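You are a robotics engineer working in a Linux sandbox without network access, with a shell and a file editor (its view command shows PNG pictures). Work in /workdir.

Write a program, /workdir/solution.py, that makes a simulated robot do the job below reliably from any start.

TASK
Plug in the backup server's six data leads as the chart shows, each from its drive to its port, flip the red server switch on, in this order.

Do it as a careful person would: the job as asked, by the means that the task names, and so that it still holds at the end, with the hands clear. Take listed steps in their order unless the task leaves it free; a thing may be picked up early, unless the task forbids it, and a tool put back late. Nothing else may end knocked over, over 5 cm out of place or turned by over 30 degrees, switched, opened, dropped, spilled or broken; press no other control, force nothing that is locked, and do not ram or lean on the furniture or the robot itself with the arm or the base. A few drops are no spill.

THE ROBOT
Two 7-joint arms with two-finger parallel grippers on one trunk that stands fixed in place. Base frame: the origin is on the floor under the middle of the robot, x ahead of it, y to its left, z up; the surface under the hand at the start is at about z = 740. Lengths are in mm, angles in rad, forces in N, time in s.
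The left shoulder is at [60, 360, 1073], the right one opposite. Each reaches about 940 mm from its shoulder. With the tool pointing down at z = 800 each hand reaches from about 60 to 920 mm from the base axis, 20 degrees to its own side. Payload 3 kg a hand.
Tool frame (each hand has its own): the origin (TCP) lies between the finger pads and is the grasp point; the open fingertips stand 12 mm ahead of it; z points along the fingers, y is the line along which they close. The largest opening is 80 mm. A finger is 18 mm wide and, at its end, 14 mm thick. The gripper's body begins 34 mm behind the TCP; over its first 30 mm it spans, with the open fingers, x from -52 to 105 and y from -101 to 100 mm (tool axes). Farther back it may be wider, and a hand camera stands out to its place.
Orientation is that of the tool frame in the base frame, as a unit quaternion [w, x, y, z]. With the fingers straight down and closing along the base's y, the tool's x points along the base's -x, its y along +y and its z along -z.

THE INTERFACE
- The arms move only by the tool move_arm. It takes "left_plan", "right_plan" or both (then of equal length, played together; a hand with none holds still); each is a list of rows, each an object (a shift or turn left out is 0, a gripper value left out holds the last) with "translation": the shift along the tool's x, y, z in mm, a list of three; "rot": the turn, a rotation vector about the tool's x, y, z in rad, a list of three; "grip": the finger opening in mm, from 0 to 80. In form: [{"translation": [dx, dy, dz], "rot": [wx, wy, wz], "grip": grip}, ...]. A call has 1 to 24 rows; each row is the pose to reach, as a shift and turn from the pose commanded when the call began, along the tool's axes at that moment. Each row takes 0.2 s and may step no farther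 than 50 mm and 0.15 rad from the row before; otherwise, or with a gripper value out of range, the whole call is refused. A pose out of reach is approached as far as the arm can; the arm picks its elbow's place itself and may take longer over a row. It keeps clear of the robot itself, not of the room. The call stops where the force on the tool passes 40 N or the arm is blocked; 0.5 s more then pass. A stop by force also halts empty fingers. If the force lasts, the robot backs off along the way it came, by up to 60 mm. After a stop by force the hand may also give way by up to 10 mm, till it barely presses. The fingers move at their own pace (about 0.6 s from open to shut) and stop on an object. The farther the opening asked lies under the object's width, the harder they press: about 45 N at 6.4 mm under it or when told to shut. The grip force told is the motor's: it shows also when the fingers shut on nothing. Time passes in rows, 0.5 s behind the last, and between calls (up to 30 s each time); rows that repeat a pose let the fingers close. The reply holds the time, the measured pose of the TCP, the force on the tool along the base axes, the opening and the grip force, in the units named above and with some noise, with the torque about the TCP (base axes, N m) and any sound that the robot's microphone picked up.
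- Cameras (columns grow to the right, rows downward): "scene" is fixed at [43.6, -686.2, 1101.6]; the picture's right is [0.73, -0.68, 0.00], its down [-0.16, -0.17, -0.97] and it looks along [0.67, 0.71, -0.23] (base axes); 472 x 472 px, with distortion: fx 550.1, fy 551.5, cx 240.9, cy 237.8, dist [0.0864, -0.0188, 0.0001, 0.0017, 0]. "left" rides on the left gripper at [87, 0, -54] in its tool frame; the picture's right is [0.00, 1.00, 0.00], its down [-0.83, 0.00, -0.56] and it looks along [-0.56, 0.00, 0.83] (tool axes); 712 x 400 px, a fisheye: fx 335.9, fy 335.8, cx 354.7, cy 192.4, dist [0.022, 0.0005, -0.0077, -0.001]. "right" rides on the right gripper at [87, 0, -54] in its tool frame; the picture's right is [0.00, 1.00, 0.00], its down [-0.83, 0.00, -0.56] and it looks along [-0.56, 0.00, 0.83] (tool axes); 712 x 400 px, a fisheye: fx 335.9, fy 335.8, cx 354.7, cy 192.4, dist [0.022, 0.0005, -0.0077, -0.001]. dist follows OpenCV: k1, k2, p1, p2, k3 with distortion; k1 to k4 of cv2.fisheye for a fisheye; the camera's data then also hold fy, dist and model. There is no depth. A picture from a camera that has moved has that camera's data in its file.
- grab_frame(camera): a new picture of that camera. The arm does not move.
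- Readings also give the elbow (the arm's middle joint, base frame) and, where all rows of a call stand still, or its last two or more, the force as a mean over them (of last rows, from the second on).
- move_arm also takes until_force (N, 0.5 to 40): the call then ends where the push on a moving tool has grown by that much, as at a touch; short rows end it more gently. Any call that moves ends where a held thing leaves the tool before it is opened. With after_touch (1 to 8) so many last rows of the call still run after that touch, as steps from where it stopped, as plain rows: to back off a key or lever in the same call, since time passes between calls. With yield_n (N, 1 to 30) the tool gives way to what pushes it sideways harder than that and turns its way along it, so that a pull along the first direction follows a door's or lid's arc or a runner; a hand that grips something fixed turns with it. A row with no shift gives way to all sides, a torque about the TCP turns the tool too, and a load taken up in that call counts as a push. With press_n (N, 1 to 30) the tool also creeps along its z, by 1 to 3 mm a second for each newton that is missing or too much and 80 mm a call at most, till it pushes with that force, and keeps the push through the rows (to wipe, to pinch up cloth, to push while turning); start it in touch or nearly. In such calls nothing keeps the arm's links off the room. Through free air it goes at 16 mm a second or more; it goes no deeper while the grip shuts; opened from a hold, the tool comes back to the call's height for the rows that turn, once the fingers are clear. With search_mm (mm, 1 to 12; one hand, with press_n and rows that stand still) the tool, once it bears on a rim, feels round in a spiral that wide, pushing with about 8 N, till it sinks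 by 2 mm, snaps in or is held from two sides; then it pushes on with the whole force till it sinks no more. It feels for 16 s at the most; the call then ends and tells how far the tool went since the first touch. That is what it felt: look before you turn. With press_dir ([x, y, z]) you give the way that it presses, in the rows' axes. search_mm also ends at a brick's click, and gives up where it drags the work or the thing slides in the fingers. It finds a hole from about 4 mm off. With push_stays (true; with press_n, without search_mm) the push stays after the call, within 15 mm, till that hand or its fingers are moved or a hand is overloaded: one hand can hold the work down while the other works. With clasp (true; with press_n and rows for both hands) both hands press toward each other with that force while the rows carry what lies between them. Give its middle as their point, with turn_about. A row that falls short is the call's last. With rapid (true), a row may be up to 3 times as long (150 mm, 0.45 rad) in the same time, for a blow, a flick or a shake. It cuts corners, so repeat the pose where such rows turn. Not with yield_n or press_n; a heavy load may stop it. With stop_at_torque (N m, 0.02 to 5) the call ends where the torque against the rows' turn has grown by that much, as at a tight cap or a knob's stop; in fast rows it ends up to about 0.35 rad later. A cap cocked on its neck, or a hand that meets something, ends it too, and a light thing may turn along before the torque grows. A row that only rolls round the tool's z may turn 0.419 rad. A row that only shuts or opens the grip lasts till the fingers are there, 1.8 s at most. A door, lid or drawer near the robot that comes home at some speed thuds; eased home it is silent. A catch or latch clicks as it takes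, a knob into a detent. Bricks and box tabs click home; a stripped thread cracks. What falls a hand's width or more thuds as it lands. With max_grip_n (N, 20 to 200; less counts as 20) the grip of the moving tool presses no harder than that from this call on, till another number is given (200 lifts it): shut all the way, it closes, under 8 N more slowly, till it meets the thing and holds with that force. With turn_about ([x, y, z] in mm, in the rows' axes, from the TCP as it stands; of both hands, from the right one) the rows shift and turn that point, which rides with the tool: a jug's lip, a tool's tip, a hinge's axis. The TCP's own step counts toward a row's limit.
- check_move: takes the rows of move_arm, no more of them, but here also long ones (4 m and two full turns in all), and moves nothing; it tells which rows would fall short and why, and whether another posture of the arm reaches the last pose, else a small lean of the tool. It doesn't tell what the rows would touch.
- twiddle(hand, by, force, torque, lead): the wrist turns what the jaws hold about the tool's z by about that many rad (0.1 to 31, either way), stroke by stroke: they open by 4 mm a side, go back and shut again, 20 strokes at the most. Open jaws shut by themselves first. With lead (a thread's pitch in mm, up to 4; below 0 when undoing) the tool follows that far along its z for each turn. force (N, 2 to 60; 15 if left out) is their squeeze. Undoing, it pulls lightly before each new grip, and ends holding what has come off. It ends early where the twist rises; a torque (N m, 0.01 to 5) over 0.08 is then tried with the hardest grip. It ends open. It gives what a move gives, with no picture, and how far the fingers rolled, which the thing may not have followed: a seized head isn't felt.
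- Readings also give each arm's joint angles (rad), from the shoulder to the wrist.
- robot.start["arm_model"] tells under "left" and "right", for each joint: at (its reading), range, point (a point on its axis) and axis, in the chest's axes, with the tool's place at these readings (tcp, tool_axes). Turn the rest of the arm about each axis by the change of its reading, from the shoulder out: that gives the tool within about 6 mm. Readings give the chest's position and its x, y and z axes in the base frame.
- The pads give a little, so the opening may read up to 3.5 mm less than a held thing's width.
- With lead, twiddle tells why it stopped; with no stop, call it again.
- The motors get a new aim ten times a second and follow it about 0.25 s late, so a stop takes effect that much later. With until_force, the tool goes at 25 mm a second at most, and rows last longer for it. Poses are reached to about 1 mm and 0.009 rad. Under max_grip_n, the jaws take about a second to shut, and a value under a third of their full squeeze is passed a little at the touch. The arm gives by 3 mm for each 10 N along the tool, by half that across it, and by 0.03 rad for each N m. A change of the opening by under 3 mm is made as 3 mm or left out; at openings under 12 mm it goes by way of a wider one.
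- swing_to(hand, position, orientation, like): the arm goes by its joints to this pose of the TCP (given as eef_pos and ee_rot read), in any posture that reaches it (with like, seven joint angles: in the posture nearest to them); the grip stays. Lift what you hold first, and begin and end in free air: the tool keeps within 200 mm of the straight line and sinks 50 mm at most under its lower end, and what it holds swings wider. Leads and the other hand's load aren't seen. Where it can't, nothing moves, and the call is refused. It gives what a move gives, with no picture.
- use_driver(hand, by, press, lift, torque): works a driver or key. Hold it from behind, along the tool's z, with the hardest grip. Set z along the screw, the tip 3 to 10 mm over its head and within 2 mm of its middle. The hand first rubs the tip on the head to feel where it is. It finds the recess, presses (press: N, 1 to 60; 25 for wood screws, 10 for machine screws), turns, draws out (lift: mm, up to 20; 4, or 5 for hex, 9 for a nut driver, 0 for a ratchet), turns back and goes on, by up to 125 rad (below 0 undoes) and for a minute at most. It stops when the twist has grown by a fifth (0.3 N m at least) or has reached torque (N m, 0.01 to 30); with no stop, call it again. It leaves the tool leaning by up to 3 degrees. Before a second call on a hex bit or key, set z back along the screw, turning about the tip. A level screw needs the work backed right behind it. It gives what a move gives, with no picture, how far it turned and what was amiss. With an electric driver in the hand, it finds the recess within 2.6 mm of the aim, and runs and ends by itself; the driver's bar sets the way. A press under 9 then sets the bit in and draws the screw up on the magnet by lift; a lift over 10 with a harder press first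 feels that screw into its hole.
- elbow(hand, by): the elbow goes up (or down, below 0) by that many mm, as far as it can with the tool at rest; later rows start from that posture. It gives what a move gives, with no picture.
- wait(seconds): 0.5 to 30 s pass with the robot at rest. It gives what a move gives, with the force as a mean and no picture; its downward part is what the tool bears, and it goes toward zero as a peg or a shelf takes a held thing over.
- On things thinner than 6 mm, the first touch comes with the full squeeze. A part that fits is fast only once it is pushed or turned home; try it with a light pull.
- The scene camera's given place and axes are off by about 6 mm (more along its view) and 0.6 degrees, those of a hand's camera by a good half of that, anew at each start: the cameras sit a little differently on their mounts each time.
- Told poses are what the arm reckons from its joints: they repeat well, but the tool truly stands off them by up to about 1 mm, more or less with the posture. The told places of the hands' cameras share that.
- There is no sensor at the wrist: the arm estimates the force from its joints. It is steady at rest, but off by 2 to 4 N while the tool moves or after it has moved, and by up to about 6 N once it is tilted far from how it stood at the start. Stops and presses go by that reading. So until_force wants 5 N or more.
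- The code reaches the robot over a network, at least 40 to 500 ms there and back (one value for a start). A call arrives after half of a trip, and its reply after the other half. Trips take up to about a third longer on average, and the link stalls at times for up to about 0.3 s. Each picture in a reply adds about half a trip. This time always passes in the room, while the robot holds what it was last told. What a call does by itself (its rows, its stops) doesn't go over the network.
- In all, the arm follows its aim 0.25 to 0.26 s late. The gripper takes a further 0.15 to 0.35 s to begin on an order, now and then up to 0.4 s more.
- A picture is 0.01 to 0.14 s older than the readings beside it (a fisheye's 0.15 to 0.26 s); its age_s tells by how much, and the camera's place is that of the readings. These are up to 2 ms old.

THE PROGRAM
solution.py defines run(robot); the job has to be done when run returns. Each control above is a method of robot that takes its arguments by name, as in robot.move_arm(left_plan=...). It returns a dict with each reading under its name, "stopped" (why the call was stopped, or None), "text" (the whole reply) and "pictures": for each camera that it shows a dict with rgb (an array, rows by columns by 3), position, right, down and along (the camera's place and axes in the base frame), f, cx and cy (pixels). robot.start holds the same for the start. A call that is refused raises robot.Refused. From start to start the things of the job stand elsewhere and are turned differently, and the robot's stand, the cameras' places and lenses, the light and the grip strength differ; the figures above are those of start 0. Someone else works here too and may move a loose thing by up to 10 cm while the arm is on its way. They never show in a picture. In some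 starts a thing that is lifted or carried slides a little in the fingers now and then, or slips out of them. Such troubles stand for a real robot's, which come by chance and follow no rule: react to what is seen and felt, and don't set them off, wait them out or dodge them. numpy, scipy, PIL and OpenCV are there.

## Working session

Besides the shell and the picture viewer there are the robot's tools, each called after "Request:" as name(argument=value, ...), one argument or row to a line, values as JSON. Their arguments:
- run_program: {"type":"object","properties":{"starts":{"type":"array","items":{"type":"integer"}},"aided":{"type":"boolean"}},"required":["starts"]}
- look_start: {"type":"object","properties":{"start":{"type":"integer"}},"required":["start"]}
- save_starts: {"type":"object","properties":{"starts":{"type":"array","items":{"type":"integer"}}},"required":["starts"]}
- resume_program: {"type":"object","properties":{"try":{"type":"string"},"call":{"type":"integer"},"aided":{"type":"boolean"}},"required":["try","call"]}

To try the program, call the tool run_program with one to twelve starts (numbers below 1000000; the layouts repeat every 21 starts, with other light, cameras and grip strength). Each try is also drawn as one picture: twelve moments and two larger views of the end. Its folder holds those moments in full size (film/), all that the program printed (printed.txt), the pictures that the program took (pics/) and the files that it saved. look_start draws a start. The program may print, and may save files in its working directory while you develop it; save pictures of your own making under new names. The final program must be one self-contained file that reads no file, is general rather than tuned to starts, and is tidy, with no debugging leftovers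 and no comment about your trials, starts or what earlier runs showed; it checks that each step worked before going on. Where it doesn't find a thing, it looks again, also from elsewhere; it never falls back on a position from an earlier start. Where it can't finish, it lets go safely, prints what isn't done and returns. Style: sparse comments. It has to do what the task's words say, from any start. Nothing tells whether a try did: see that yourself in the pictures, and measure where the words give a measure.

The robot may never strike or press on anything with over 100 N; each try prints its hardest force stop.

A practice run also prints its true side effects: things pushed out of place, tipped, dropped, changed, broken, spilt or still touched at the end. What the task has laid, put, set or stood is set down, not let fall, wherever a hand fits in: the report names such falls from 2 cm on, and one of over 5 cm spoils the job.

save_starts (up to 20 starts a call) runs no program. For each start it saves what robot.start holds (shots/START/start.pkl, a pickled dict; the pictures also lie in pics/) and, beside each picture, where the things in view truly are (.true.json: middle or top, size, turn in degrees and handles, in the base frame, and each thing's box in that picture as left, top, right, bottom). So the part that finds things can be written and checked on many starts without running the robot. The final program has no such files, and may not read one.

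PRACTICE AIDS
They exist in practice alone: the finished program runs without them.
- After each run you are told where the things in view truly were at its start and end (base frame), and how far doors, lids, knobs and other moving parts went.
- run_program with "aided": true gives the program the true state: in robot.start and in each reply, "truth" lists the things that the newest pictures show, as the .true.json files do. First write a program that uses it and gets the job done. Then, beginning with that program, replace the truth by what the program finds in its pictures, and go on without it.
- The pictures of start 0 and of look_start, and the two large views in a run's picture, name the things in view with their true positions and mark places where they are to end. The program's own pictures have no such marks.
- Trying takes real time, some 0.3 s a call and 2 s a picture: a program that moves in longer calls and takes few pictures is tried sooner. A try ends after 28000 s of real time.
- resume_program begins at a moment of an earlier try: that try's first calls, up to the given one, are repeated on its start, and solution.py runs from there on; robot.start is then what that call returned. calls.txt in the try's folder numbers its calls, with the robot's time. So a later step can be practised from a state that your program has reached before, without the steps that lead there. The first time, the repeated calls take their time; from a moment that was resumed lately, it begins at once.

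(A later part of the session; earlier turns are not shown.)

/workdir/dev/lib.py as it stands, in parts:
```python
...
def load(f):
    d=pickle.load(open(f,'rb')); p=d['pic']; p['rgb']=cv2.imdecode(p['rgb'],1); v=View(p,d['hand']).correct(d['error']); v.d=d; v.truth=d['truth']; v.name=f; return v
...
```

```bash
cd /workdir; cat src/b_server.py src/e_job.py
```

```text
# The server's own axes: from the middle of the port row back to the drives, to the left, and up.
ROW = 100.0 - 40.0 * np.arange(6)
PORTS = [np.array([0.0, v, 779.7]) for v in ROW]
DRIVES = [np.array([137.9, v, 858.0]) for v in ROW]
ROCKER = np.array([-80.0, -124.8, 782.0])
LAMP = np.array([-83.1, -97.4, 774.0])
PORT_LABELS = [(np.array([-29.0, v, 767.7]), 12.3 * X, 11.3 * Y) for v in ROW]
TOP_LABELS = [(np.array([107.4, v, 856.7]), 13.1 * X, 10.8 * Y) for v in ROW]
FRONT_LABELS = [(np.array([94.5, v, 834.4]), 13.3 * Z, 10.4 * Y) for v in ROW]
RIMS = [(slot, 6.9 * X, 3.1 * Y) for slot in PORTS + DRIVES]
SERVER_BOXES = [((-60, -150, 740), (178, 150, 770)), ((-98, -146, 740), (-52, -84, 786)),
                ((-14, -112, 740), (14, 112, 781)), ((80, -122, 740), (176, 122, 822)),
                ((93, -111, 740), (165, 111, 858))]
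CHART_LEAN = 22 * DEG
CHART_ROWS = 37.0 * np.arange(5, -1, -1)


def outlines(rectangles, count=4):
    """Points along the rectangles' sides, each with the way inward, the way along and the face's normal."""
    rows = []
    for middle, a, b in rectangles:
        for side, along in ((a, b), (-a, b), (b, a), (-b, a)):
            rows += [(middle + side + s * along, unit(-side), unit(along), unit(np.cross(a, b)))
                     for s in np.linspace(-0.7, 0.7, count)]
    return np.array(rows).transpose(1, 0, 2)


def whiteness(view):
    return cv2.GaussianBlur(np.sqrt(view.rgb.min(2).astype(np.float32)), (0, 0), 0.6)


def find_edges(view, image, frame, model, reach, ridge=False):
    """Where a model's outlines truly run in the picture: points, pixels and the normals there."""
    points, (inward, along, face) = frame(model[0]), model[1:] @ frame.R.T
    uv = view.project(points)
    tangent = unit(view.project(points + 0.5 * along) - uv)
    normal = tangent[:, ::-1] * [-1, 1]
    normal *= np.sign(((view.project(points + 0.5 * inward) - uv) * normal).sum(1, keepdims=True))
    steps = np.arange(-reach - 1.5, reach + 1.51, 0.25)
    line = uv[:, None] + steps[:, None] * normal[:, None]
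    cut = np.mean([sample(image, line + k * tangent[:, None]) for k in (-1, 0, 1)], 0)
    answer = 1.5 * (2 * cut[:, 6:-6] - cut[:, 12:] - cut[:, :-12]) if ridge else cut[:, 10:-2] - cut[:, 2:-10]
    best = answer.argmax(1)
    good = (answer.max(1) > 1.5) & (best > 0) & (best < answer.shape[1] - 1) & view.inside(uv, reach + 3)
    good &= (unit(view.pos - points) * face).sum(1) > 0.3
    return points[good], (uv + steps[6:-6][best][:, None] * normal)[good], normal[good]


def edge_terms(view, frame, points, uv, normal):
    """The edges' misfits, with their slopes for a nudge of the frame and of the camera."""
    misfit = ((view.project(points) - uv) * normal).sum(1)
    g = np.einsum("nij,nj->ni", view.slope(points), normal)
    by_frame = np.c_[g, np.cross(points - frame.origin, g)]
    by_camera = -np.c_[g @ view.R, np.cross(points - view.pos, g) @ view.R]
    return misfit, by_frame, by_camera


LABEL_EDGES = outlines(PORT_LABELS + TOP_LABELS + FRONT_LABELS)
RIM_EDGES = outlines(RIMS)


def server_terms(view, image, server, reach):
    found = [find_edges(view, image, server, LABEL_EDGES, reach)]
    if reach < 4:
        found.append(find_edges(view, image, server, RIM_EDGES, reach, ridge=True))
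    return edge_terms(view, server, *map(np.concatenate, zip(*found)))


def spot_server(views):
    """The server's rough place, by its green board and row of white labels."""
    corner, size, pitch = np.array([1000.0, 560.0, 768.0]), (374, 280), 3.0
    cols, rows = np.meshgrid(np.arange(-60, 61), np.arange(-45, 46))
    best = 0.0, None
    for view in views:
        rgb = view.rgb.astype(np.float32)
        green = np.clip(((rgb[..., 1] - rgb[..., [0, 2]].max(2)) / (rgb[..., 1] + 10) - 0.08) * 8, 0, 1)
        maps = [view.flat(corner, -pitch * Y, -pitch * X, size, m) for m in (green, whiteness(view) / 16)]
        for yaw in np.arange(-30, 31, 3) * DEG:
            u, v, _ = np.moveaxis(np.stack([-pitch * rows, -pitch * cols, 0 * rows], -1) @ turn(Z * yaw), -1, 0)
            board = (abs(u - 4) < 50) & (abs(v) < 130)
            ring = (abs(u - 4) < 66) & (abs(v) < 146) & ~board
            strip = (abs(u + 29) < 12) & (abs(v) < 130)
            label = strip & (abs(wrap(v - 20, 40)) < 11)
            board &= ~label
            scores = [cv2.filter2D(m, -1, (a / a.sum() - b / b.sum()).astype(np.float32))
                      for m, a, b in ((maps[0], board, ring | label), (maps[1], label, strip & ~label))]
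            score = np.minimum(scores[0], 0.5) * np.maximum(scores[1], 0) * (scores[0] > 0)
            row, col = np.unravel_index(score.argmax(), score.shape)
            if score[row, col] > best[0]:
                best = score[row, col], Frame((corner - pitch * (row * X + col * Y)) * [1, 1, 0], turn(Z * yaw))
    return best[1] if best[0] > 0.03 else None


def align_server(views, server, span=15):
    """Shift and turn the server's frame till its labels lie on those in the pictures."""
    points, inward = LABEL_EDGES[:2]
    grid = np.arange(-span, span + 1, 2.5)
    shifts = np.array([[a, b, 0] for a in grid for b in grid])
    images = [whiteness(view) for view in views]
    best = -np.inf, server
    for spin in np.arange(-4.5, 5, 1.5) * DEG:
        frame = server.nudged(0, Z * spin)
        score = sum(sign * sample(image, view.project(frame(points + sign * 2.5 * inward)[::2] + shifts[:, None])).sum(1)
                    for view, image in zip(views, images) for sign in (1, -1))
        if score.max() > best[0]:
            best = score.max(), frame.nudged(shifts[score.argmax()], 0 * Z)
    return best[1]


def calibrate(views, server):
    """Fit the server's place and how both cameras sit on their hands; also tells the share of edges that fit."""
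    images = [whiteness(view) for view in views]
    spread = np.r_[30, 30, 2, 1e-4, 1e-4, 0.1, [2.5, 2.5, 4.5, 0.006, 0.006, 0.006] * 2,
                   [0.5, 0.5, 0.5, 0.002, 0.002, 0.002] * len(views)]
    x = np.zeros(len(spread))
    for reach in (12, 9, 7, 5, 3.5, 3, 2.5, 2, 2):
        frame = server.nudged(x[:3], x[3:6])
        slopes, misfits = [], []
        for i, (view, image) in enumerate(zip(views, images)):
            mount, own = 6 + 6 * HANDS.index(view.hand) + np.arange(6), 18 + 6 * i + np.arange(6)
            misfit, by_frame, by_camera = server_terms(view.correct(x[mount] + x[own]), image, frame, reach)
            J = np.zeros((len(misfit), len(x)))
            J[:, :6], J[:, mount], J[:, own] = by_frame, by_camera, by_camera
            slopes.append(J)
            misfits.append(misfit)
        x = x + solve(np.vstack(slopes), np.concatenate(misfits), x, spread, reach / 4)
    share = min((abs(m) < 1).sum() for m in misfits) / LABEL_EDGES.shape[1]
    return server.nudged(x[:3], x[3:6]), {"left": x[6:12], "right": x[12:18]}, share


def solve(J, misfit, x, spread, tolerance):
    """The change of x that best removes the misfits, with outliers played down and x kept near zero."""
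    J, change = J * spread, np.zeros(len(x))
    for scale in (3 * tolerance, 1.5 * tolerance, tolerance):
        weight = 1 / (1 + ((misfit + J @ change) / scale) ** 2)
        change = -np.linalg.solve(J.T @ (J * weight[:, None]) + np.eye(len(x)), J.T @ (weight * misfit) + x / spread)
    return change * spread


def refit_server(view, server):
    """The server as this one picture shows it, and how many of its edges fit."""
    image, x = whiteness(view), np.zeros(6)
    spread = np.array([1.5, 1.5, 1.0, 0.003, 0.003, 0.005])
    start = Frame(server(60, 0, 810), server.R)
    for reach in (7, 5, 3, 2.5, 2):
        moved = start.nudged(x[:3], x[3:])
        frame = Frame(moved(-60, 0, -810), moved.R)
        misfit, J, _ = server_terms(view, image, frame, reach)
        J[:, 3:] += np.cross(frame.origin - moved.origin, J[:, :3])
        x = x + solve(J, misfit, x, spread, reach / 4)
    return frame, int((abs(misfit) < 1).sum())


def chart_frame(x, y, yaw):
    """The chart's axes: into the board, to the left and up along it, from the middle of its last row."""
    return Frame([x, y, TABLE + 111], turn(Z * yaw) @ turn(Y * CHART_LEAN))


BAR_EDGES = outlines([(row * Z, 12.5 * Z, 113.3 * Y) for row in CHART_ROWS], 8) * np.array([1, -1, 1, 1])[:, None, None]


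def find_chart(view, server):
    """The chart's frame by its six bars, or None."""
    image = whiteness(view)
    rgb = cv2.GaussianBlur(view.rgb, (0, 0), 1.2).astype(np.float32)
    tint = (rgb.max(2) - rgb.min(2)) / (rgb.max(2) + 20)
    bars = np.array([[0, v, row] for row in CHART_ROWS for v in (-100, -70, 70, 100)])
    gaps = np.array([[0, v, row + up] for row in CHART_ROWS for v, up in ((-85, 18.5), (85, -18.5), (-124, 0), (124, 0))])
    places = server(np.array([[u, v, 0] for u in range(180, 460, 6) for v in range(-360, 361, 8)]))
    best = -np.inf, None
    for yaw in np.arange(-20, 21, 5) * DEG:
        frame = chart_frame(0, 0, yaw)
        on, off = (view.project(frame(p) + places[:, None]) for p in (bars, gaps))
        score = (sample(tint, on) - sample(tint, off) + sample(image, off) / 32).mean(1)
        if score.max() > best[0]:
            best = score.max(), frame.nudged(places[score.argmax()], 0 * Z)
    x, spread = np.zeros(6), np.array([20, 20, 2, 1e-3, 0.01, 0.1])
    for reach in (6, 5, 4, 3, 2, 2):
        chart = best[1].nudged(x[:3], x[3:])
        misfit, J, _ = edge_terms(view, chart, *find_edges(view, image, chart, BAR_EDGES, reach))
        x = x + solve(J, misfit, x, spread, reach / 4)
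    return chart if (abs(misfit) < 1).sum() > 90 else None


def glyph(view, frame, middle, up, left):
    """A printed sign, cut to its ink and scaled to a fixed size."""
    up, left = frame.R @ up, frame.R @ left
    patch = view.flat(frame(middle) + up + left, -left / 32, -up / 32, (65, 65)).astype(np.float32).mean(2)
    dark, paper = np.percentile(patch, [3, 80])
    ink = np.clip((paper - patch) / max(paper - dark, 1), 0, 1)
    _, parts, stats, _ = cv2.connectedComponentsWithStats((ink > 0.5).astype(np.uint8))
    if len(stats) < 2:
        return np.zeros(24 * 16)
    x, y, w, h = stats[1 + stats[1:, 4].argmax(), :4]
    ink = cv2.GaussianBlur(cv2.resize(ink[y:y + h, x:x + w], (16, 24), interpolation=cv2.INTER_AREA), (0, 0), 1)
    return unit((ink - ink.mean()).ravel())


def read_chart(view, chart, label_views, server):
    """The chart's rows as (colour, drive, port), by matching its signs with the labels; None if unclear."""
    columns = []
    for v, labels in ((151.5, FRONT_LABELS), (-151.0, PORT_LABELS)):
        signs = np.array([glyph(view, chart, np.array([0, v, row]), 17.5 * Z, 17.5 * Y) for row in CHART_ROWS])
        likeness = np.max([signs @ np.array([glyph(seen, server, m, 0.88 * up, 0.8 * left) for m, up, left in labels]).T
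                           for seen in label_views], 0)
        columns.append(linear_sum_assignment(-likeness)[1].tolist())
        if likeness[range(6), columns[-1]].min() < 0.5:
            return None
    maps = {colour: hue_map(view.rgb, colour) for colour in HUES}
    colours = []
    for row in CHART_ROWS:
        uv = view.project(chart(np.array([[0, v, row] for v in (-100, -85, -70, 70, 85, 100)])))
        share = {colour: sample(image, uv).mean() for colour, image in maps.items()}
        colours.append(max(share, key=share.get) if max(share.values()) > 0.4 else "white")
    return list(zip(colours, *columns)) if len(set(colours)) == 6 else None


class Job:
    def __init__(self, robot):
        self.arms = Arms(robot)
        self.server = self.chart = None

    def parked(self, hand):
        return np.array([470.0, 350.0 * OUT[hand], 1070.0]), attitude(0, -8 * DEG)

    def park(self, *hands):
        for hand in hands:
            self.arms.swing(hand, self.parked(hand), [0, -0.3, 0, 2.4, 0, 1.2, 0])

    def view_from(self, hand, eye, target):
        self.arms.move(hand, self.arms.facing(hand, eye, target), rest=2)
        return self.arms.look(hand)

    def survey(self):
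        """Find the server and the chart, calibrate the cameras on the labels, and read the chart."""
        arms = self.arms
        server = spot_server([arms.look(h) for h in HANDS])
        self.park(*HANDS)
        for hand, y in (("left", 100), ("right", -150), ("right", 0)):
            if server is None:
                server = spot_server([self.view_from(hand, np.array([430, y, 1120]), np.array([600, y, TABLE]))])
                self.park(hand)
        if server is None:
            raise Setback("the server was not found")
        views, boards = [], []
        for hand in HANDS:
            o = OUT[hand]
            for eye, target in (((50, 250 * o, 940), (80, 60 * o, 820)), ((0, 60 * o, 1000), (110, 40 * o, 840)),
                                ((-150, 40 * o, 860), (0, 20 * o, 795)), ((-170, 20 * o, 960), (40, 0, 800))):
                views.append(self.view_from(hand, *server(eye, target)))
                if len(views) < 3:
                    server = align_server(views, server)
            boards.append(self.view_from(hand, *server((-110, 70 * o, 1020), (300, 70 * o, 975))))
            self.park(hand)
        self.server, arms.error, share = calibrate(views, align_server(views, server, 5))
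        if share < 0.1:
            raise Setback("the server's labels were not found")
        labels = views[2:4] + views[6:]
        for hand in HANDS * 2:
            view = boards.pop(0).correct(arms.error[hand])
            self.chart = find_chart(view, self.server) or self.chart
            rows = self.chart and read_chart(view, self.chart, labels, self.server)
            if rows:
                return rows
            middle = self.chart(0, 0, 125) if self.chart else self.server(300, 200 * OUT[hand], 975)
            boards.append(self.view_from(hand, middle + [-390, 0, 70], middle))
            self.park(hand)
        raise Setback("the chart could not be read")
```

```bash
cd /workdir; cat src/c_plug.py dev/rec.py dev/lib.py dev/show.py dev/build.sh; cat dev/ex8.py
```

```text
# A plug's own axes: from the middle of its body along its width, its thickness, and toward its tip.
SIGNS = np.array([[a, b, c] for a in (-1, 1) for b in (-1, 1) for c in (-1, 1)])
BODY = np.vstack([SIGNS * half for half in ([8.5, 5, 11], [7.5, 6, 11], [7.5, 5, 12])])
BLADE = SIGNS * [6.5, 2.5, 5] + 17 * Z
TAIL = ((-14, 3.3), (-17, 2.8), (-22, 2.0), (-26, 2.0))
TIP = 22.0


def plug_outline(view, plug):
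    """Points on the plug's outline in a picture, with the outward normals there."""
    corners = plug(BODY)
    uv = view.project(corners).astype(np.float32)
    ring = cv2.convexHull(uv, returnPoints=False)[:, 0]
    points, normals = [], []
    for a, b in zip(ring, np.roll(ring, -1)):
        count = int(np.linalg.norm(corners[b] - corners[a]) / 2.5)
        for s in (np.arange(count) + 0.5) / max(count, 1):
            points.append(corners[a] + s * (corners[b] - corners[a]))
            normals.append((uv[b] - uv[a])[::-1] * [1, -1])
    sides = len(points)
    across = unit(np.cross(plug.R[:, 2], plug.origin - view.pos))
    outward = view.project(plug.origin + across) - view.project(plug.origin)
    for along, radius in TAIL:
        points += [plug(along * Z) + sign * radius * across for sign in (1, -1)]
        normals += [outward, -outward]
    points, normals = np.array(points), unit(normals)
    beyond = view.project(points) + 1.5 * normals
    tail = view.project(np.array([plug(along * Z) + sign * 4.5 * across for along in (-12, -30) for sign in (1, -1)]))
    body = np.arange(len(points)) < sides
    hidden = np.where(body, within(tail, beyond) | within(view.project(plug(BLADE)), beyond), within(uv, beyond))
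    return points[~hidden], normals[~hidden]


def within(corners, uv):
    """Which pixels lie in the corners' convex hull."""
    hull = cv2.convexHull(corners.astype(np.float32))[:, 0]
    normals = (np.roll(hull, -1, 0) - hull)[:, ::-1] * [1, -1]
    return (((uv[:, None] - hull) * normals).sum(-1) <= 0).all(1)


def plug_edges(view, image, plug, reach, keep=None):
    """The outline's points, where their edges lie in the image, the normals and the edges' strengths."""
    points, normals = plug_outline(view, plug)
    if keep:
        points, normals = points[keep(points)], normals[keep(points)]
    uv = view.project(points)
    steps = np.arange(-reach - 1.5, reach + 1.51, 0.5)
    cut = sample(image, uv[:, None] + steps[:, None] * normals[:, None])
    drop = (cut[:, :-6] + cut[:, 1:-5] + cut[:, 2:-4] - cut[:, 4:-2] - cut[:, 5:-1] - cut[:, 6:]) / 3
    if drop.ndim == 3:
        drop = np.linalg.norm(drop, axis=2)
    steps = steps[3:-3]
    best = (drop * (1 - 0.3 * (steps / reach) ** 2)).argmax(1)
    near = np.maximum(drop, 0) ** 2 * (abs(steps - steps[best][:, None]) <= 1) + 1e-12
    offset = (near * steps).sum(1) / near.sum(1)
    return points, uv + offset[:, None] * normals, normals, drop[range(len(best)), best] * view.inside(uv)


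def fit_plug(sights, start, spread, reaches=(7, 5, 4, 3, 2, 2), keep=None):
    """Fit a plug to (view, image) pairs; also tells, for each, the share of the outline that is seen there."""
    basis, x = np.kron(np.eye(2), start.R), np.zeros(6)
    for reach in reaches:
        plug = start.nudged(*(basis @ x).reshape(2, 3))
        slopes, misfits, shares = [], [], []
        for view, image in sights:
            points, uv, normals, strength = plug_edges(view, image, plug, reach, keep)
            misfit, J, _ = edge_terms(view, plug, points, uv, normals)
            slopes.append(J[strength > 0.25] @ basis)
            misfits.append(misfit[strength > 0.25])
            shares.append(np.mean(np.clip(2 * strength, 0, 1) / (1 + (misfit / 1.2) ** 4)))
        x = x + solve(np.vstack(slopes), np.concatenate(misfits), x, np.array(spread), reach / 3)
    return start.nudged(*(basis @ x).reshape(2, 3)), np.array(shares)


def contrast(view):
    """The picture scaled so that any plain edge counts as one."""
    return cv2.GaussianBlur(np.sqrt(view.rgb.astype(np.float32)), (0, 0), 0.7) / 2


def table_map(view, colour):
    """How much each pixel looks like a lead of this colour lying on the table."""
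    if colour != "white":
        return hue_map(view.rgb, colour)
    rgb = cv2.GaussianBlur(view.rgb, (0, 0), 0.7)
    rise = np.log((rgb.min(2) + 8.0) / (cv2.medianBlur(rgb.min(2), 81) + 8.0)).astype(np.float32)
    top = np.maximum(cv2.dilate(rise, np.ones((5, 5))), 0.2)
    return np.clip(2 * rise / top - 0.4, 0, 1) * (rgb.min(2) > 0.7 * rgb.max(2))


def change_map(view, empty):
    """How much each pixel differs from a picture of the same place without the plug."""
    pixels = np.stack(np.meshgrid(*map(np.arange, view.rgb.shape[1::-1])), -1)
    uv = empty.project(view.pos + 500 * view.rays(pixels)).astype(np.float32)
    now, then = (cv2.GaussianBlur(v.rgb.astype(np.float32), (0, 0), 0.8) + 5 for v in (view, empty))
    then = cv2.remap(then, uv[..., 0], uv[..., 1], cv2.INTER_LINEAR, borderMode=cv2.BORDER_REPLICATE)
    then *= np.median(now / then, (0, 1))
    box = np.ones((3, 3))
    sure = np.maximum(now - cv2.dilate(then, box), cv2.erode(then, box) - now).max(2)
    change = np.linalg.norm(now - then, axis=2)
    level = np.maximum(cv2.dilate(change, np.ones((4, 4))), 14)
    return np.clip(2 * change / level - 0.5, 0, 1) * np.clip(cv2.dilate(sure, box) / 3 - 0.5, 0, 1)


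def lying_plugs(view, colour, allowed):
    """The plugs of a colour on the table, best first, as (share of the outline seen, frame)."""
    image = table_map(view, colour)
    corner, size, pitch = np.array([1000.0, 760.0, TABLE + 7]), (760, 370), 2.0
    flat = view.flat(corner, -pitch * Y, -pitch * X, size, image)
    cols, rows = np.meshgrid(np.arange(-21, 22), np.arange(-21, 22))
    turns = np.arange(0, 360, 15) * DEG
    scores = []
    for yaw in turns:
        a, w, _ = np.moveaxis(np.stack([-pitch * rows, -pitch * cols, 0 * rows], -1) @ turn(Z * yaw), -1, 0)
        body = (abs(a) < 10.5) & (abs(w) < 7)
        ring = (abs(w) > 13) & (abs(w) < 19) & (abs(a) < 20) | (a > 27) & (a < 34) & (abs(w) < 14)
        tail = (a < -15) & (a > -34) & (abs(w) < 2.5)
        bank = (a < -20) & (a > -34) & (abs(w) > 7) & (abs(w) < 13)
        fat, thin = (cv2.filter2D(flat, -1, (on / on.sum() - off / off.sum()).astype(np.float32))
                     for on, off in ((body, ring), (tail, bank)))
        scores.append(np.maximum(fat, 0) * np.clip(thin + 0.3, 0, 1))
    cols, rows = np.meshgrid(*map(np.arange, size))
    places = corner - pitch * (rows[..., None] * X + cols[..., None] * Y)
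    score, found = np.max(scores, 0) * allowed(places), []
    for _ in range(5):
        at = np.unravel_index(score.argmax(), score.shape)
        if score[at] < 0.2:
            break
        axis = turn(Z * turns[np.argmax([s[at] for s in scores])]) @ X
        start = Frame(places[at] - Z, np.array([np.cross(Z, axis), Z, axis]).T)
        plug, shares = fit_plug([(view, image)], start, [5, 0.7, 5, 0.03, 0.3, 0.03], (4, 3, 3, 2, 2))
        found.append((np.sqrt(score[at] * shares[0]), plug))
        score[np.linalg.norm(places - places[at], axis=2) < 20] = 0
    return sorted(found, key=lambda f: -f[0])


def hanging_plug(sights, near, span):
    """The plug that hangs about there, and the shares of its outline seen in each picture."""
    places = near + np.stack(np.meshgrid(*[np.arange(-s, s + 1, 3.0) for s in span]), -1).reshape(-1, 3)
    blobs, cords, vote = [], [], 0
    for view, image in sights:
        scale = view.f[0] / np.linalg.norm(near - view.pos)
        small, wide, large = (cv2.blur(image, (int(a * scale), int(b * scale))) for a, b in ((11, 18), (40, 18), (30, 60)))
        blobs.append(small - 0.6 * wide - 0.6 * large)
        cords.append(cv2.GaussianBlur(image, (0, 0), 1.5 * scale) - cv2.GaussianBlur(image, (0, 0), 6 * scale))
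        vote = vote + sample(blobs[-1], view.project(places))
    axes = unit([[a, b, -1] for a in np.arange(-1.2, 1.21, 0.08) for b in np.arange(-1.2, 1.21, 0.08)])
    starts = []
    for _ in range(6):
        at = vote.argmax()
        tails = places[at] - axes[:, None] * np.array([20, 27, 34])[:, None]
        cord = sum(sample(c, view.project(tails)).mean(1) for (view, _), c in zip(sights, cords))
        starts.append((vote[at] + 1.5 * cord.max(), places[at], axes[cord.argmax()]))
        vote[np.linalg.norm(places - places[at], axis=1) < 15] = -np.inf
    spread, fits = [10, 10, 10, 0.3, 0.3, 0.5], []
    for _, place, axis in sorted(starts, key=lambda s: -s[0])[:2]:
        width = unit(np.cross(Y, axis))
        R = np.array([width, np.cross(axis, width), axis]).T
        fits += [fit_plug(sights, Frame(place, R @ turn(Z * twist)), spread) for twist in np.arange(0, 180, 30) * DEG]
    return fit_plug(sights, max(fits, key=lambda f: f[1].sum())[0], spread, (3, 2, 2, 2))


import pickle as _pk, time as _time
np.set_printoptions(precision=1,suppress=True,linewidth=200)
_n=[0]; TAG=['']; TRUTH=[None]
def _look(self,hand):
    r=self.robot.grab_frame(camera=hand); p=dict(r['pictures'][hand]); v=View(p,hand).correct(self.error[hand])
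    p['rgb']=cv2.imencode('.png',v.rgb)[1]; _n[0]+=1; TRUTH[0]=v.truth=r.get('truth'); v.name=f'{_n[0]:03d}{hand[0]}_{TAG[0]}'
    _pk.dump(dict(pic=p,hand=hand,error=self.error[hand],truth=v.truth,poses={h:self.pose(h) for h in HANDS},widths={h:self.width(h) for h in HANDS},time=self.read['time']),open(v.name+'.pk','wb'))
    return v
Arms.look=_look
def things(name): return [t for t in TRUTH[0] or [] if t['name']==name]
_call=Arms.call; _log=open('log.txt','w',buffering=1)
def _logged(self,name,**a):
    try: return _call(self,name,**a)
    finally:
        r=self.read; hs=[h for h in HANDS if h+'_plan' in a or a.get('hand')==h] 
        extra=[l for l in r['text'].split('\n') if not l.startswith(('left_','right_','chest','time','left joints','right joints'))]
        for h in hs or ['']:
            if h:
                p,R=self.pose(h)
                _log.write(f"{r['time']:6.1f} {TAG[0]} {name[:5]} {h[0]} p{p.round().astype(int)} hd{heading_of(R)/DEG:.0f} ln{np.arccos(-R[2,2])/DEG:.0f} w{self.width(h)} F{np.round(r[h+'_wrist_force']).astype(int)} el{np.round(r[h+'_elbow']).astype(int)} q{np.round(r[h+'_joint angles'],1)} {' | '.join(extra)}\n")
            else: _log.write(f"{r['time']:6.1f} {TAG[0]} {name} {' | '.join(extra)}\n")
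Arms.call=_logged
import glob,pickle,time,sys,os
exec(''.join(open(f).read() for f in sorted(glob.glob('/workdir/src/[a-y]_*.py'))))
np.set_printoptions(precision=2,suppress=True,linewidth=170)
def old(f,h=None): return View(pickle.load(open(f,'rb'))['pic'],h)

def load(f):
    d=pickle.load(open(f,'rb')); p=d['pic']; p['rgb']=cv2.imdecode(p['rgb'],1); v=View(p,d['hand']).correct(d['error']); v.d=d; v.truth=d['truth']; v.name=f; return v
def state(run):
    d=pickle.load(open(run+'/state.pk','rb')); return Frame(*d['server']),Frame(*d['chart']),d
def montage(ims,cols,out='v/a.png'):
    h=max(i.shape[0] for i in ims); w=max(i.shape[1] for i in ims)
    ims=[np.pad(i,((0,h-i.shape[0]),(0,w-i.shape[1]),(0,0))) for i in ims]
    while len(ims)%cols: ims.append(np.zeros_like(ims[0]))
    cv2.imwrite(out,np.vstack([np.hstack(ims[i:i+cols]) for i in range(0,len(ims),cols)])[...,::-1])
def shown(v,s=1):
    im=cv2.resize(np.ascontiguousarray(v.rgb[::-1,::-1]),None,fx=s,fy=s,interpolation=cv2.INTER_AREA); cv2.putText(im,v.name.split('/')[-1][:-3],(5,16),0,0.5,(255,255,0),1); return im
def draw(v,plug,half=60,s=3,img=None,col=(255,0,255)):
    c=v.project(plug.origin); x0,y0=np.clip((c-half).astype(int),0,np.array(v.rgb.shape[1::-1])-2*half)
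    src=v.rgb if img is None else np.repeat((img*255).astype(np.uint8)[...,None],3,2)
    im=cv2.resize(src[y0:y0+2*half,x0:x0+2*half],None,fx=s,fy=s,interpolation=cv2.INTER_CUBIC)
    for p in list(v.project(plug_outline(v,plug)[0]))+list(v.project(plug(BLADE[1::2]))): cv2.circle(im,tuple((((p-[x0,y0])+.5)*s-.5).round().astype(int).tolist()),1,col,-1)
    return np.ascontiguousarray(im[::-1,::-1])
def versus(plug,truth,colour):
    ts=[t for t in truth or [] if t['name']==colour+' plug']
    if not ts: return 'no truth'
    c=plug(1.5*Z); t=min(ts,key=lambda t:np.linalg.norm(t['centre']-c)); w=plug.R[:,0]
    return f"d{(c-t['centre']).round(1)} yaw{wrap(np.arctan2(w[1],w[0])-t['yaw']*DEG,np.pi)/DEG:.0f} tilt{np.arccos(-plug.R[2,2])/DEG:.0f}/{t['tilt']}"
exec(open('/workdir/dev/lib.py').read())
cols,s=int(sys.argv[1]),float(sys.argv[2])
montage([shown(load(f),s) for f in sys.argv[3:]],cols)
#!/bin/bash
cd /workdir; cat src/[a-y]_*.py dev/rec.py "$@" > solution.py; python3 -m py_compile solution.py
def run(robot):
    try: go(robot)
    except Setback as e: print('SETBACK',TAG[0],e)
def go(robot):
    job=Job(robot); arms=job.arms; TAG[0]='survey'
    rows=job.survey(); s,c=job.server,job.chart
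    print('server',s.origin,round(s.yaw/DEG,1),'chart',s.local(c.origin),round(c.yaw/DEG,1),[(r[0][0],r[1],r[2]) for r in rows],round(arms.read['time']),_n[0])
    _pk.dump(dict(server=(s.origin,s.R),chart=(c.origin,c.R),error=arms.error,mount=arms.mount),open('state.pk','wb'))
    TAG[0]='park'; arms.look('right'); arms.look('left')
    A,B='left','right'; name='white plug'
    t=min(things(name),key=lambda t:-t['centre'][1])
    ya=(t['yaw']-90)*DEG; a=np.array([np.cos(ya),np.sin(ya),0]); c=np.array(t['centre'],float)-1.5*a; R=attitude(wrap(ya+np.pi)); c[2]=754
    arms.move(A,(c+Z*80,R),grip=36,rest=2); TAG[0]='hover'; arms.look(A)
    arms.move(A,(c,R),step=20); arms.grip(A,0); arms.holding.add(A); TAG[0]='picked'; arms.look(A)
    x0=min(400,s.origin[0]-110); spot=np.array([x0,0,930.])
    def ring(h,p,tag):
        TAG[0]=tag
        for hd,el in ((60,0),(55,95),(85,95),(90,0),(120,0),(115,95)):
            d=turn(Z*hd*DEG*-OUT[h])@-X
            try: job.view_from(h,p+d*165+Z*el,p+Z*10)
            except Setback as e: print(tag,hd,el,e)
        arms.move(h,(p+Y*OUT[h]*120,attitude(-OUT[h]*90*DEG,46*DEG)))
    ring(B,spot,'bg1')
    arms.move(A,(c+[-60,0,200],R),(np.array([x0,200,1280]),R),(np.array([x0,65,1280]),attitude(-90*DEG)),step=30)
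    arms.wait(3); TAG[0]='top1'; arms.look(A)
    ring(B,spot,'hang1')
    def low(h,tag):
        TAG[0]=tag; arms.look(h); t=min(things(name),key=lambda t:t['centre'][2]); print(tag,t['centre'],t['yaw'],t['tilt'],t.get('foot_top_z')); return np.array(t['centre'],float),t
    p,t=low(B,'pre1'); hd=90*DEG+wrap((t['yaw'])*DEG,np.pi); R=attitude(hd,46*DEG); back=turn(Z*hd)@-X
    g=p+Z*9.5+back*5
    arms.move(B,(g+back*45,R),grip=50); arms.move(B,(g,R),step=12,rest=2); low(B,'around1'); arms.grip(B,0); arms.holding.add(B); print('width',arms.width(B)); low(B,'held1')
    out=lambda h:-OUT[h]*90*DEG
    arms.travel({A:[(np.array([x0,110*OUT[A],1090]),attitude(out(A),30*DEG)),(np.array([x0,0,940]),attitude(out(A),70*DEG))],
                 B:[(np.array([x0,110*OUT[B],1090]),attitude(out(B),25*DEG)),(np.array([x0,65*OUT[B],1220]),attitude(out(B)))]},step=25)
    low(A,'swap'); arms.grip(A,60); arms.wait(1); low(A,'free')
    arms.move(A,(spot+Y*OUT[A]*120,attitude(out(A),46*DEG))); arms.wait(2)
    TAG[0]='top2'; arms.look(B); low(A,'pre2'); TAG[0]='scene'
    ring(A,spot,'hang2'); low(A,'pre2')
    arms.shift(B,np.array([0,OUT[B]*250,0])); ring(A,spot,'bg2')
```

```bash
cd /workdir; cat dev/t4.py; ls runs/020_start5 runs/020_start12; cat runs/020_start12/log.txt | cut -c1-220 | tail -60; python3 -c "
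import json
d=json.load(open('shots/0/pics/000_scene.true.json')) if False else None
"; ls shots/0 shots/0/pics
```

```text
exec(open('/workdir/dev/lib.py').read())
np.set_printoptions(precision=2)
ims=[]
for run in ('runs/018_start5','runs/020_start5','runs/020_start12'):
    B=[load(f) for f in sorted(glob.glob(run+'/*bg1.pk'))]; H=[load(f) for f in sorted(glob.glob(run+'/*hang1.pk'))]
    S=[(h,change_map(h,b)) for h,b in zip(H,B)]
    for sel in ([1,2,-1],[-1,-2,2]):
        s=[S[i] for i in sel]; t=time.time(); p,sh=hanging_plug(s,np.array([400,0,930.]),(60,60,39)); print(versus(p,s[0][0].truth,'white'),sh,round(time.time()-t,1))
    ims+=[draw(v,p,45) for v,m in s]+[draw(v,p,45,img=m) for v,m in s]
for run,names in (('010',['h3','h4']),('010',['h3','g6r']),('008',['h1','h2'])):
    V=[old(f'runs/{run}_start17/{n}.pkl').correct(np.array([.49,2.97,-2.14,-.0025,-.0047,.002])*(run=='010')) for n in names]; tr=pickle.load(open(f'runs/{run}_start17/{names[0]}.pkl','rb'))['truth']
    c=min([t for t in tr if t['name']=='yellow plug'],key=lambda t:t['centre'][2])['centre']
    s=[(v,hue_map(v.rgb,'yellow')) for v in V]; p,sh=hanging_plug(s,np.array(c)+[20,-20,10],(60,60,39)); print(versus(p,tr,'yellow'),sh); ims+=[draw(v,p,45) for v in V]
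montage(ims,6)
runs/020_start12:
001l_survey.pk
002r_survey.pk
003l_survey.pk
004l_survey.pk
005l_survey.pk
006l_survey.pk
007l_survey.pk
008r_survey.pk
009r_survey.pk
010r_survey.pk
011r_survey.pk
012r_survey.pk
013r_park.pk
014l_park.pk
015l_hover.pk
016l_picked.pk
017r_bg1.pk
018r_bg1.pk
019r_bg1.pk
020r_bg1.pk
021r_bg1.pk
022r_bg1.pk
023l_top1.pk
024r_hang1.pk
025r_hang1.pk
026r_hang1.pk
027r_hang1.pk
028r_hang1.pk
029r_hang1.pk
030r_pre1.pk
031r_around1.pk
032r_held1.pk
033l_swap.pk
034l_free.pk
035r_top2.pk
036l_pre2.pk
037l_hang2.pk
038l_hang2.pk
calls.txt
film
film.png
log.txt
pics
printed.txt
solution.py
state.pk

runs/020_start5:
001l_survey.pk
002r_survey.pk
003l_survey.pk
004l_survey.pk
005l_survey.pk
006l_survey.pk
007l_survey.pk
008r_survey.pk
009r_survey.pk
010r_survey.pk
011r_survey.pk
012r_survey.pk
013r_park.pk
014l_park.pk
015l_hover.pk
016l_picked.pk
017r_bg1.pk
018r_bg1.pk
019r_bg1.pk
020r_bg1.pk
021r_bg1.pk
022r_bg1.pk
023l_top1.pk
024r_hang1.pk
025r_hang1.pk
026r_hang1.pk
027r_hang1.pk
028r_hang1.pk
029r_hang1.pk
030r_pre1.pk
031r_around1.pk
032r_held1.pk
calls.txt
film
film.png
log.txt
pics
printed.txt
solution.py
state.pk
   2.9 survey swing l p[ 470  350 1070] hd0 ln8 w80.1 F[1 0 0] el[  34  360 1399] q[ 0.  -0.3  0.   2.4  0.   1.2  0. ] 
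   5.0 survey swing r p[ 470 -350 1070] hd-0 ln8 w80.1 F[ 0  0 -1] el[  35 -360 1399] q[ 0.  -0.3  0.   2.4  0.   1.2  0. ] 
   8.7 survey move_ l p[637  87 926] hd-87 ln24 w80.1 F[0 1 0] el[ 251  310 1333] q[ 0.2  0.4  0.2  2.   0.5  0.6 -1.5] 
  12.3 survey move_ l p[650 -15 948] hd-15 ln1 w80.1 F[-1  1 -1] el[ 254  215 1292] q[ 0.7  0.6 -0.2  1.6  0.1  1.   0.2] 
  14.9 survey move_ l p[512 -22 861] hd-12 ln32 w80.1 F[-1  1  1] el[ 141  155 1314] q[ 1.5  0.5 -0.8  2.3 -0.3 -0.1  1. ] 
  17.0 survey move_ l p[489 -36 938] hd-10 ln19 w80.1 F[1 1 0] el[ 142  237 1364] q[ 1.2  0.2 -0.5  2.3 -0.2  0.4  0.8] 
  19.4 survey move_ l p[ 552   19 1052] hd-5 ln50 w80.1 F[ 0 -2 -1] el[ 128  310 1388] q[ 1.4  0.  -0.8  2.3 -1.4  0.4  1.8] 
  23.3 survey swing l p[ 470  350 1070] hd0 ln8 w80.1 F[2 1 0] el[  35  359 1399] q[ 0.  -0.3  0.   2.4  0.   1.2  0. ] 
  27.4 survey move_ r p[ 612 -208  926] hd76 ln24 w80.1 F[ 1 -1 -1] el[ 208 -331 1363] q[ 0.2  0.2  0.1  2.2  0.7  0.6 -1.7] 
  31.1 survey move_ r p[ 640 -104  949] hd6 ln1 w80.1 F[ 0  0 -1] el[ 229 -261 1334] q[ 0.6  0.4 -0.2  1.9  0.1  0.9  0.2] 
  33.6 survey move_ r p[506 -76 862] hd3 ln33 w80.1 F[1 0 1] el[ 130 -168 1327] q[ 1.6  0.5 -1.   2.5 -0.6 -0.2  1.2] 
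  35.7 survey move_ r p[486 -58 938] hd1 ln19 w80.1 F[1 0 1] el[ 131 -290 1384] q[ 1.4  0.1 -0.7  2.5 -0.4  0.4  1. ] 
  38.2 survey move_ r p[ 539 -122 1052] hd-5 ln50 w80.1 F[0 0 2] el[ 110 -394 1394] q[ 1.3 -0.2 -0.8  2.5 -1.6  0.6  1.8] 
  42.1 survey swing r p[ 470 -351 1070] hd0 ln8 w80.1 F[ 0  0 -2] el[  34 -359 1399] q[ 0.  -0.3  0.   2.4  0.   1.2  0. ] 
  46.0 park move_ l p[456 318 834] hd21 ln0 w35.9 F[ 0  1 -1] el[ 171  351 1380] q[ 0.   0.1  0.1  2.7 -0.   0.3  0.5] 
  48.3 hover move_ l p[456 317 754] hd21 ln0 w35.9 F[1 1 0] el[ 253  346 1336] q[ 0.1  0.4  0.   2.7 -0.1  0.1  0.5] 
  50.1 hover move_ l p[456 317 754] hd21 ln0 w16.1 F[1 1 0] el[ 253  346 1336] q[ 0.1  0.4  0.   2.7 -0.1  0.1  0.5] 
  55.3 bg1 move_ r p[362 -66 977] hd60 ln59 w80.1 F[ 3  1 -1] el[ -28 -315 1384] q[ 0.1 -0.5  0.7  2.9  2.4  0.6 -2.4] 
  57.8 bg1 move_ r p[ 364  -52 1020] hd55 ln29 w80.1 F[1 0 0] el[ -53 -327 1378] q[ 0.2 -0.5  0.7  2.8  1.   0.4 -0.9] 
  60.3 bg1 move_ r p[ 394  -64 1020] hd85 ln29 w80.1 F[0 0 0] el[   6 -338 1394] q[ 0.2 -0.4  0.4  2.7  0.9  0.7 -1.5] 
  62.8 bg1 move_ r p[400 -76 977] hd90 ln59 w80.1 F[ 2  1 -2] el[  73 -344 1399] q[ 0.3 -0.2  0.1  2.7  1.6  0.9 -2.4] 
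  65.2 bg1 move_ r p[438 -66 977] hd120 ln59 w80.1 F[ 2  2 -3] el[ 167 -325 1380] q[ 0.3  0.1  0.1  2.3  1.1  1.3 -2.4] 
  67.6 bg1 move_ r p[ 427  -58 1020] hd115 ln29 w80.1 F[ 1  0 -1] el[  82 -335 1398] q[ 0.3 -0.2  0.2  2.4  0.7  0.9 -1.9] 
  69.9 bg1 move_ r p[ 400 -120  930] hd90 ln46 w80.1 F[ 2  1 -1] el[  87 -342 1398] q[ 0.4 -0.2  0.1  2.7  1.4  0.7 -2.3] 
  74.1 bg1 move_ l p[ 399  220 1226] hd21 ln0 w16.1 F[ 0 -1  0] el[ -57  358 1378] q[ 0.1 -0.6  0.2  2.2  0.1  1.5  0.6] 
  78.1 bg1 move_ l p[ 400   65 1280] hd-90 ln0 w16.1 F[1 1 0] el[  35  361 1399] q[ 0.5 -0.3  0.1  1.9  0.   1.6 -0.9] 
  81.9 bg1 wait 
  84.5 hang1 move_ r p[362 -66 978] hd60 ln59 w80.1 F[1 0 0] el[  15 -354 1396] q[ 0.5 -0.4  0.3  2.8  2.5  0.5 -2.6] 
  87.2 hang1 move_ r p[ 363  -53 1019] hd55 ln28 w80.1 F[1 0 0] el[ -22 -359 1389] q[ 0.4 -0.5  0.4  2.8  0.7  0.3 -0.7] 
  89.8 hang1 move_ r p[ 395  -65 1020] hd85 ln28 w80.1 F[0 1 0] el[  28 -368 1398] q[ 0.6 -0.4  0.1  2.7  0.8  0.6 -1.4] 
  92.2 hang1 move_ r p[400 -76 977] hd90 ln59 w80.1 F[ 3  1 -2] el[  84 -364 1399] q[ 0.7 -0.2 -0.2  2.7  1.6  0.8 -2.4] 
  94.6 hang1 move_ r p[438 -66 977] hd120 ln59 w80.1 F[ 0  0 -2] el[ 164 -315 1379] q[ 0.6  0.1 -0.3  2.3  1.1  1.3 -2.4] 
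  97.1 hang1 move_ r p[ 427  -58 1020] hd115 ln28 w80.1 F[ 0  1 -1] el[  90 -350 1398] q[ 0.7 -0.2 -0.1  2.4  0.6  0.9 -1.8] 
  99.2 hang1 move_ r p[ 400 -120  930] hd90 ln46 w80.1 F[2 0 0] el[  94 -359 1398] q[ 0.7 -0.2 -0.3  2.7  1.4  0.7 -2.3] 
 100.9 pre1 move_ r p[389 -52 937] hd84 ln46 w49.9 F[ 0  1 -1] el[  98 -335 1396] q[ 0.8 -0.1 -0.1  2.7  1.7  0.5 -2.3] 
 102.9 pre1 move_ r p[394  -7 936] hd84 ln46 w49.9 F[ 2  0 -2] el[ 113 -309 1391] q[ 0.9 -0.  -0.1  2.6  1.7  0.5 -2.3] 
 105.1 around1 move_ r p[394  -7 936] hd84 ln46 w16.1 F[ 2  0 -2] el[ 113 -309 1391] q[ 0.9 -0.  -0.1  2.6  1.7  0.5 -2.3] 
 109.6 held1 move_ l p[400   0 940] hd-90 ln70 w16.1 F[-2  0  1] el[ 140  299 1383] q[ 1.   0.1 -0.4  2.6  1.9  1.  -2.6] 
 109.6 held1 move_ r p[ 400  -65 1221] hd90 ln0 w16.1 F[ 0  1 -1] el[  24 -365 1398] q[ 0.5 -0.4  0.2  2.1  0.1  1.4 -0.9] 
 111.8 swap move_ l p[400   0 940] hd-90 ln70 w60.3 F[-1  0  1] el[ 140  299 1384] q[ 1.   0.1 -0.4  2.6  1.9  1.  -2.6] 
 113.6 swap wait 
 115.6 free move_ l p[400 120 931] hd-90 ln46 w60.3 F[ 0 -1  1] el[  98  368 1397] q[ 0.9 -0.2 -0.4  2.7  1.4  0.6 -2.3] 
 118.4 free wait 
 121.4 hang2 move_ l p[362  65 978] hd-60 ln59 w60.3 F[-1  0  0] el[  58  393 1398] q[ 1.  -0.3 -0.2  2.8  2.5  0.4 -2.8] 
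 124.1 hang2 move_ l p[ 364   52 1020] hd-55 ln29 w60.3 F[-1  0  0] el[ 179  398 1375] q[ 2.2 -0.4 -1.1  2.4  2.4 -0.6 -2.5] 
 126.3 hang2 move_ l p[ 385   61 1018] hd-77 ln29 w60.3 F[-2 -1  0] el[ 201  406 1364] q[ 2.2 -0.4 -1.4  2.2  2.9 -0.6 -3.6] left hand out of reach, approached as far as the arm can: row 4 (row 4: joint 5, 6 at its end (
 129.4 hang2 move_ l p[398  61 984] hd-90 ln56 w60.3 F[1 0 0] el[ 286  549 1214] q[ 2.2 -1.1 -1.4  2.4  2.4 -0.4 -3.6] the left upper arm leant on something, up to 76 N | hardest press of base, trunk or arm so far: 72 N 
 131.5 hang2 move_ l p[403  47 983] hd-95 ln57 w60.3 F[ 0 -1  0] el[ 313  541 1174] q[ 2.3 -1.3 -1.4  2.3  2.3 -0.5 -3.6] left hand out of reach, approached as far as the arm can: row 1 (row 1: joint 6, 7 at its end (1 i
 132.5 hang2 move_ l p[404  47 986] hd-96 ln55 w60.3 F[-2  0  0] el[ 316  535 1175] q[ 2.3 -1.3 -1.4  2.3  2.3 -0.6 -3.6] left hand out of reach, approached as far as the arm can: row 1 (row 1: joint 6, 7 at its end (1 i
 134.7 hang2 move_ l p[401  72 958] hd-93 ln50 w60.3 F[1 1 0] el[ 302  542 1196] q[ 2.2 -1.2 -1.5  2.3  2.2 -0.5 -3.6] the left upper arm leant on something, up to 33 N | hardest press of base, trunk or arm so far: 72 N 
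shots/0:
pics
start.pkl

shots/0/pics:
000_left.json
000_left.png
000_left.true.json
000_right.json
000_right.png
000_right.true.json
000_scene.json
000_scene.png
000_scene.true.json
```

View /workdir/start0/pics/000_scene.png

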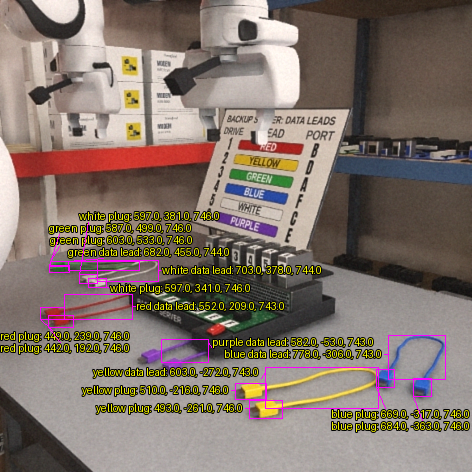

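```bash
cd /workdir; grep -l "turn_about" dev/*.py; grep -n -B12 -A14 "turn_about" dev/ex7.py | cut -c1-260 | head -80; grep -h -A3 "check_move" runs/*/printed.txt | head; grep -n "check_move" dev/*.py | head -5; tail -25 runs/016_start17/printed.txt | cut -c1-250
```

```text
dev/ex7.py
10-    def line(n):
11-        p,Rm=b.pose('left'); t=plug(); print('  ',n,((p+Rm@tip-o)@Rs-[137.9,60,858]).round(1),np.degrees(Rot.from_matrix(Rm@R.T).as_rotvec()@Rs).round(1),b.last['left_wrist_force'],b.last['left_torque'],t['centre'],t['tilt'],[l for l in b.last['text'].split
12-        return 'snap' in b.last['text']
13-    for e0,steps in [(9,[-2]*7),(-9,[2]*7),(6,[3,3,-6,-3,-3,-3,-3]),(-6,[-3,-3,6,3,3,3,3]),(13,[-3]*7)]:
14-        print('TRY',e0); Ri=rv(Rs@np.radians([e0,0,0]))@R
15-        b.move('left',W([137.9,60,875])-Ri@tip,Ri,hold=2); line('hover')
16-        b.move('left',W([137.9,60,860])-Ri@tip,Ri,step=8,hold=1)
17-        b.last=robot.move_arm(left_plan=[{'translation':[0,0,0]}]*5,press_n=25,search_mm=5,press_dir=(Ri.T@-Z).tolist()); b.cmd['left']=b.pose('left')
18-        ok=line('pressed')
19-        for s in steps:
20-            if ok: break
21-            Rc=b.cmd['left'][1]; w=Rc.T@Rs@np.radians([s,0,0])
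22:            b.last=robot.move_arm(left_plan=[{'rot':(w*min(1,(i+1)/3)).tolist()} for i in range(7)],press_n=25,turn_about=tip.tolist(),press_dir=(Rc.T@-Z).tolist()); b.cmd['left']=b.pose('left')
23-            ok=line(f'rock {s}')
24-            if s==steps[0] and e0==9: print([l for l in b.last['text'].split('\n') if not l.startswith(('left_','right','chest','time','left j'))])
25-        b.move('left',b.cmd['left'][0]+Z*25,step=5,hold=2); line('out')
dev/ex4.py:20:    r=robot.check_move(left_plan=[{'translation':[0,0,-100]},{'translation':[-900,0,-100]}]); print(r)
   rock 2 [-0.1 -0.1 -4.9] [-6.7 -1.6  0.7] [-5.4, 2.4, 26.1] [-0.03, 0.1, -0.07] [752.0, 19.0, 874.0] 5 [] 72.4
   rock 2 [-0.3  0.1 -5.3] [-4.8 -1.5  0.4] [-8.6, 3.8, 24.9] [-0.35, 0.01, 0.04] [752.0, 18.0, 874.0] 4 [] 74.6
   rock 2 [-0.1 -0.  -9. ] [-2.7 -1.3  0.7] [-9.6, 4.2, 24.9] [-0.19, -0.12, 0.3] [752.0, 17.0, 870.0] 2 ['heard: snap'] 76.8
   out [-0.4  0.1 -6.4] [-1.8 -1.3  0.8] [2.3, 0.3, -14.2] [-0.06, -0.31, 0.19] [752.0, 17.0, 872.0] 1 [] 78.9
TRY 6
   hover [ 0.3 -0.1  3. ] [ 6.9 -0.1  0.3] [-0.6, 1.1, -1.3] [-0.14, -0.23, 0.13] [754.0, 14.0, 882.0] 8 ['heard: pop'] 80.5
   pressed [-0.2  0.3 -4.2] [ 4.5 -4.4 -0.2] [-2.1, 1.2, -0.8] [-0.18, -0.22, 0.28] [751.0, 15.0, 874.0] 7 [] 96.4
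   rock 3 [-0.3  0.5 -4.6] [ 6.7 -4.7 -0.1] [-7.4, 2.5, 24.6] [-0.33, 0.12, 0.09] [751.0, 14.0, 874.0] 10 [] 98.6
   rock 3 [-0.2  0.9 -4.6] [10.  -4.6 -0.3] [-12.1, 4.7, 24.9] [-0.15, 0.05, 0.15] [752.0, 13.0, 874.0] 12 [] 100.8
   rock -6 [-0.3  0.3 -4.8] [ 3.9 -4.4 -0. ] [-8.3, 2.6, 24.5] [-0.05, -0.11, 0.16] [752.0, 15.0, 874.0] 7 [] 103.0
   rock -3 [ 0.1  0.1 -8.4] [ 0.9 -4.6  0.1] [-6.5, 2.4, 23.6] [-0.12, 0.05, 0.16] [751.0, 16.0, 870.0] 5 ['heard: snap'] 105.2
   out [-0.   0.2 -8.2] [ 1.9 -4.4  0.1] [7.2, -1.4, -16.7] [-0.04, -0.3, 0.19] [752.0, 16.0, 871.0] 5 [] 107.3
TRY -6
   hover [-0.1 -0.2  3.6] [-5.3 -0.  -0.3] [0.2, 0.0, -0.5] [-0.05, -0.13, 0.13] [753.0, 19.0, 883.0] 4 ['heard: pop'] 108.9
   pressed [-0.2 -0.2 -4.2] [-6.2 -2.6  0.6] [0.8, -0.2, -0.9] [-0.11, 0.0, 0.03] [752.0, 18.0, 874.0] 5 [] 116.4
   rock -3 [-0.2 -0.4 -4.8] [-9.5 -2.9  0.4] [-11.0, 3.8, 23.6] [-0.28, -0.12, 0.05] [752.0, 19.0, 874.0] 8 [] 118.5
   rock -3 [-0.2 -0.8 -4.6] [-12.5  -2.8   0.6] [-9.6, 3.4, 24.9] [0.05, 0.05, -0.22] [752.0, 20.0, 874.0] 11 [] 120.7
   rock 6 [-0.3 -0.4 -5. ] [-6.9 -2.6  0.5] [-10.5, 5.0, 25.8] [-0.13, 0.15, -0.21] [752.0, 19.0, 874.0] 6 [] 122.9
   rock 3 [ 0.  -0.3 -8.7] [-3.5 -2.4  0.5] [-8.0, 1.9, 24.8] [0.01, 0.25, 0.1] [752.0, 17.0, 870.0] 3 ['heard: snap'] 125.0
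   out [-0.3  0.  -6. ] [-2.6 -2.2  0.6] [3.0, -1.7, -14.3] [0.06, -0.21, 0.11] [752.0, 17.0, 873.0] 2 [] 127.4
TRY 13
   hover [ 0.3 -0.3  3.2] [13.2 -0.3  0.4] [-0.6, -0.9, 0.0] [0.1, -0.15, 0.08] [754.0, 11.0, 881.0] 15 ['heard: pop'] 129.2
   pressed [-0.6 -0.1 -2.6] [ 9.5 -1.4 -0.3] [5.3, -10.1, 8.5] [-0.4, -0.38, 0.23] [752.0, 13.0, 876.0] 12 [] 147.4
   rock -3 [-0.2  2.1 -8.7] [ 6.4 -1.3 -0.1] [-0.6, -6.9, 24.9] [-0.09, -0.01, 0.31] [752.0, 16.0, 871.0] 5 ['heard: snap'] 149.6
   out [-0.7  2.5 -7.1] [ 7.3 -1.2 -0.2] [9.7, -8.7, -15.7] [-0.13, -0.31, 0.13] [752.0, 16.0, 872.0] 5 [] 151.8
```

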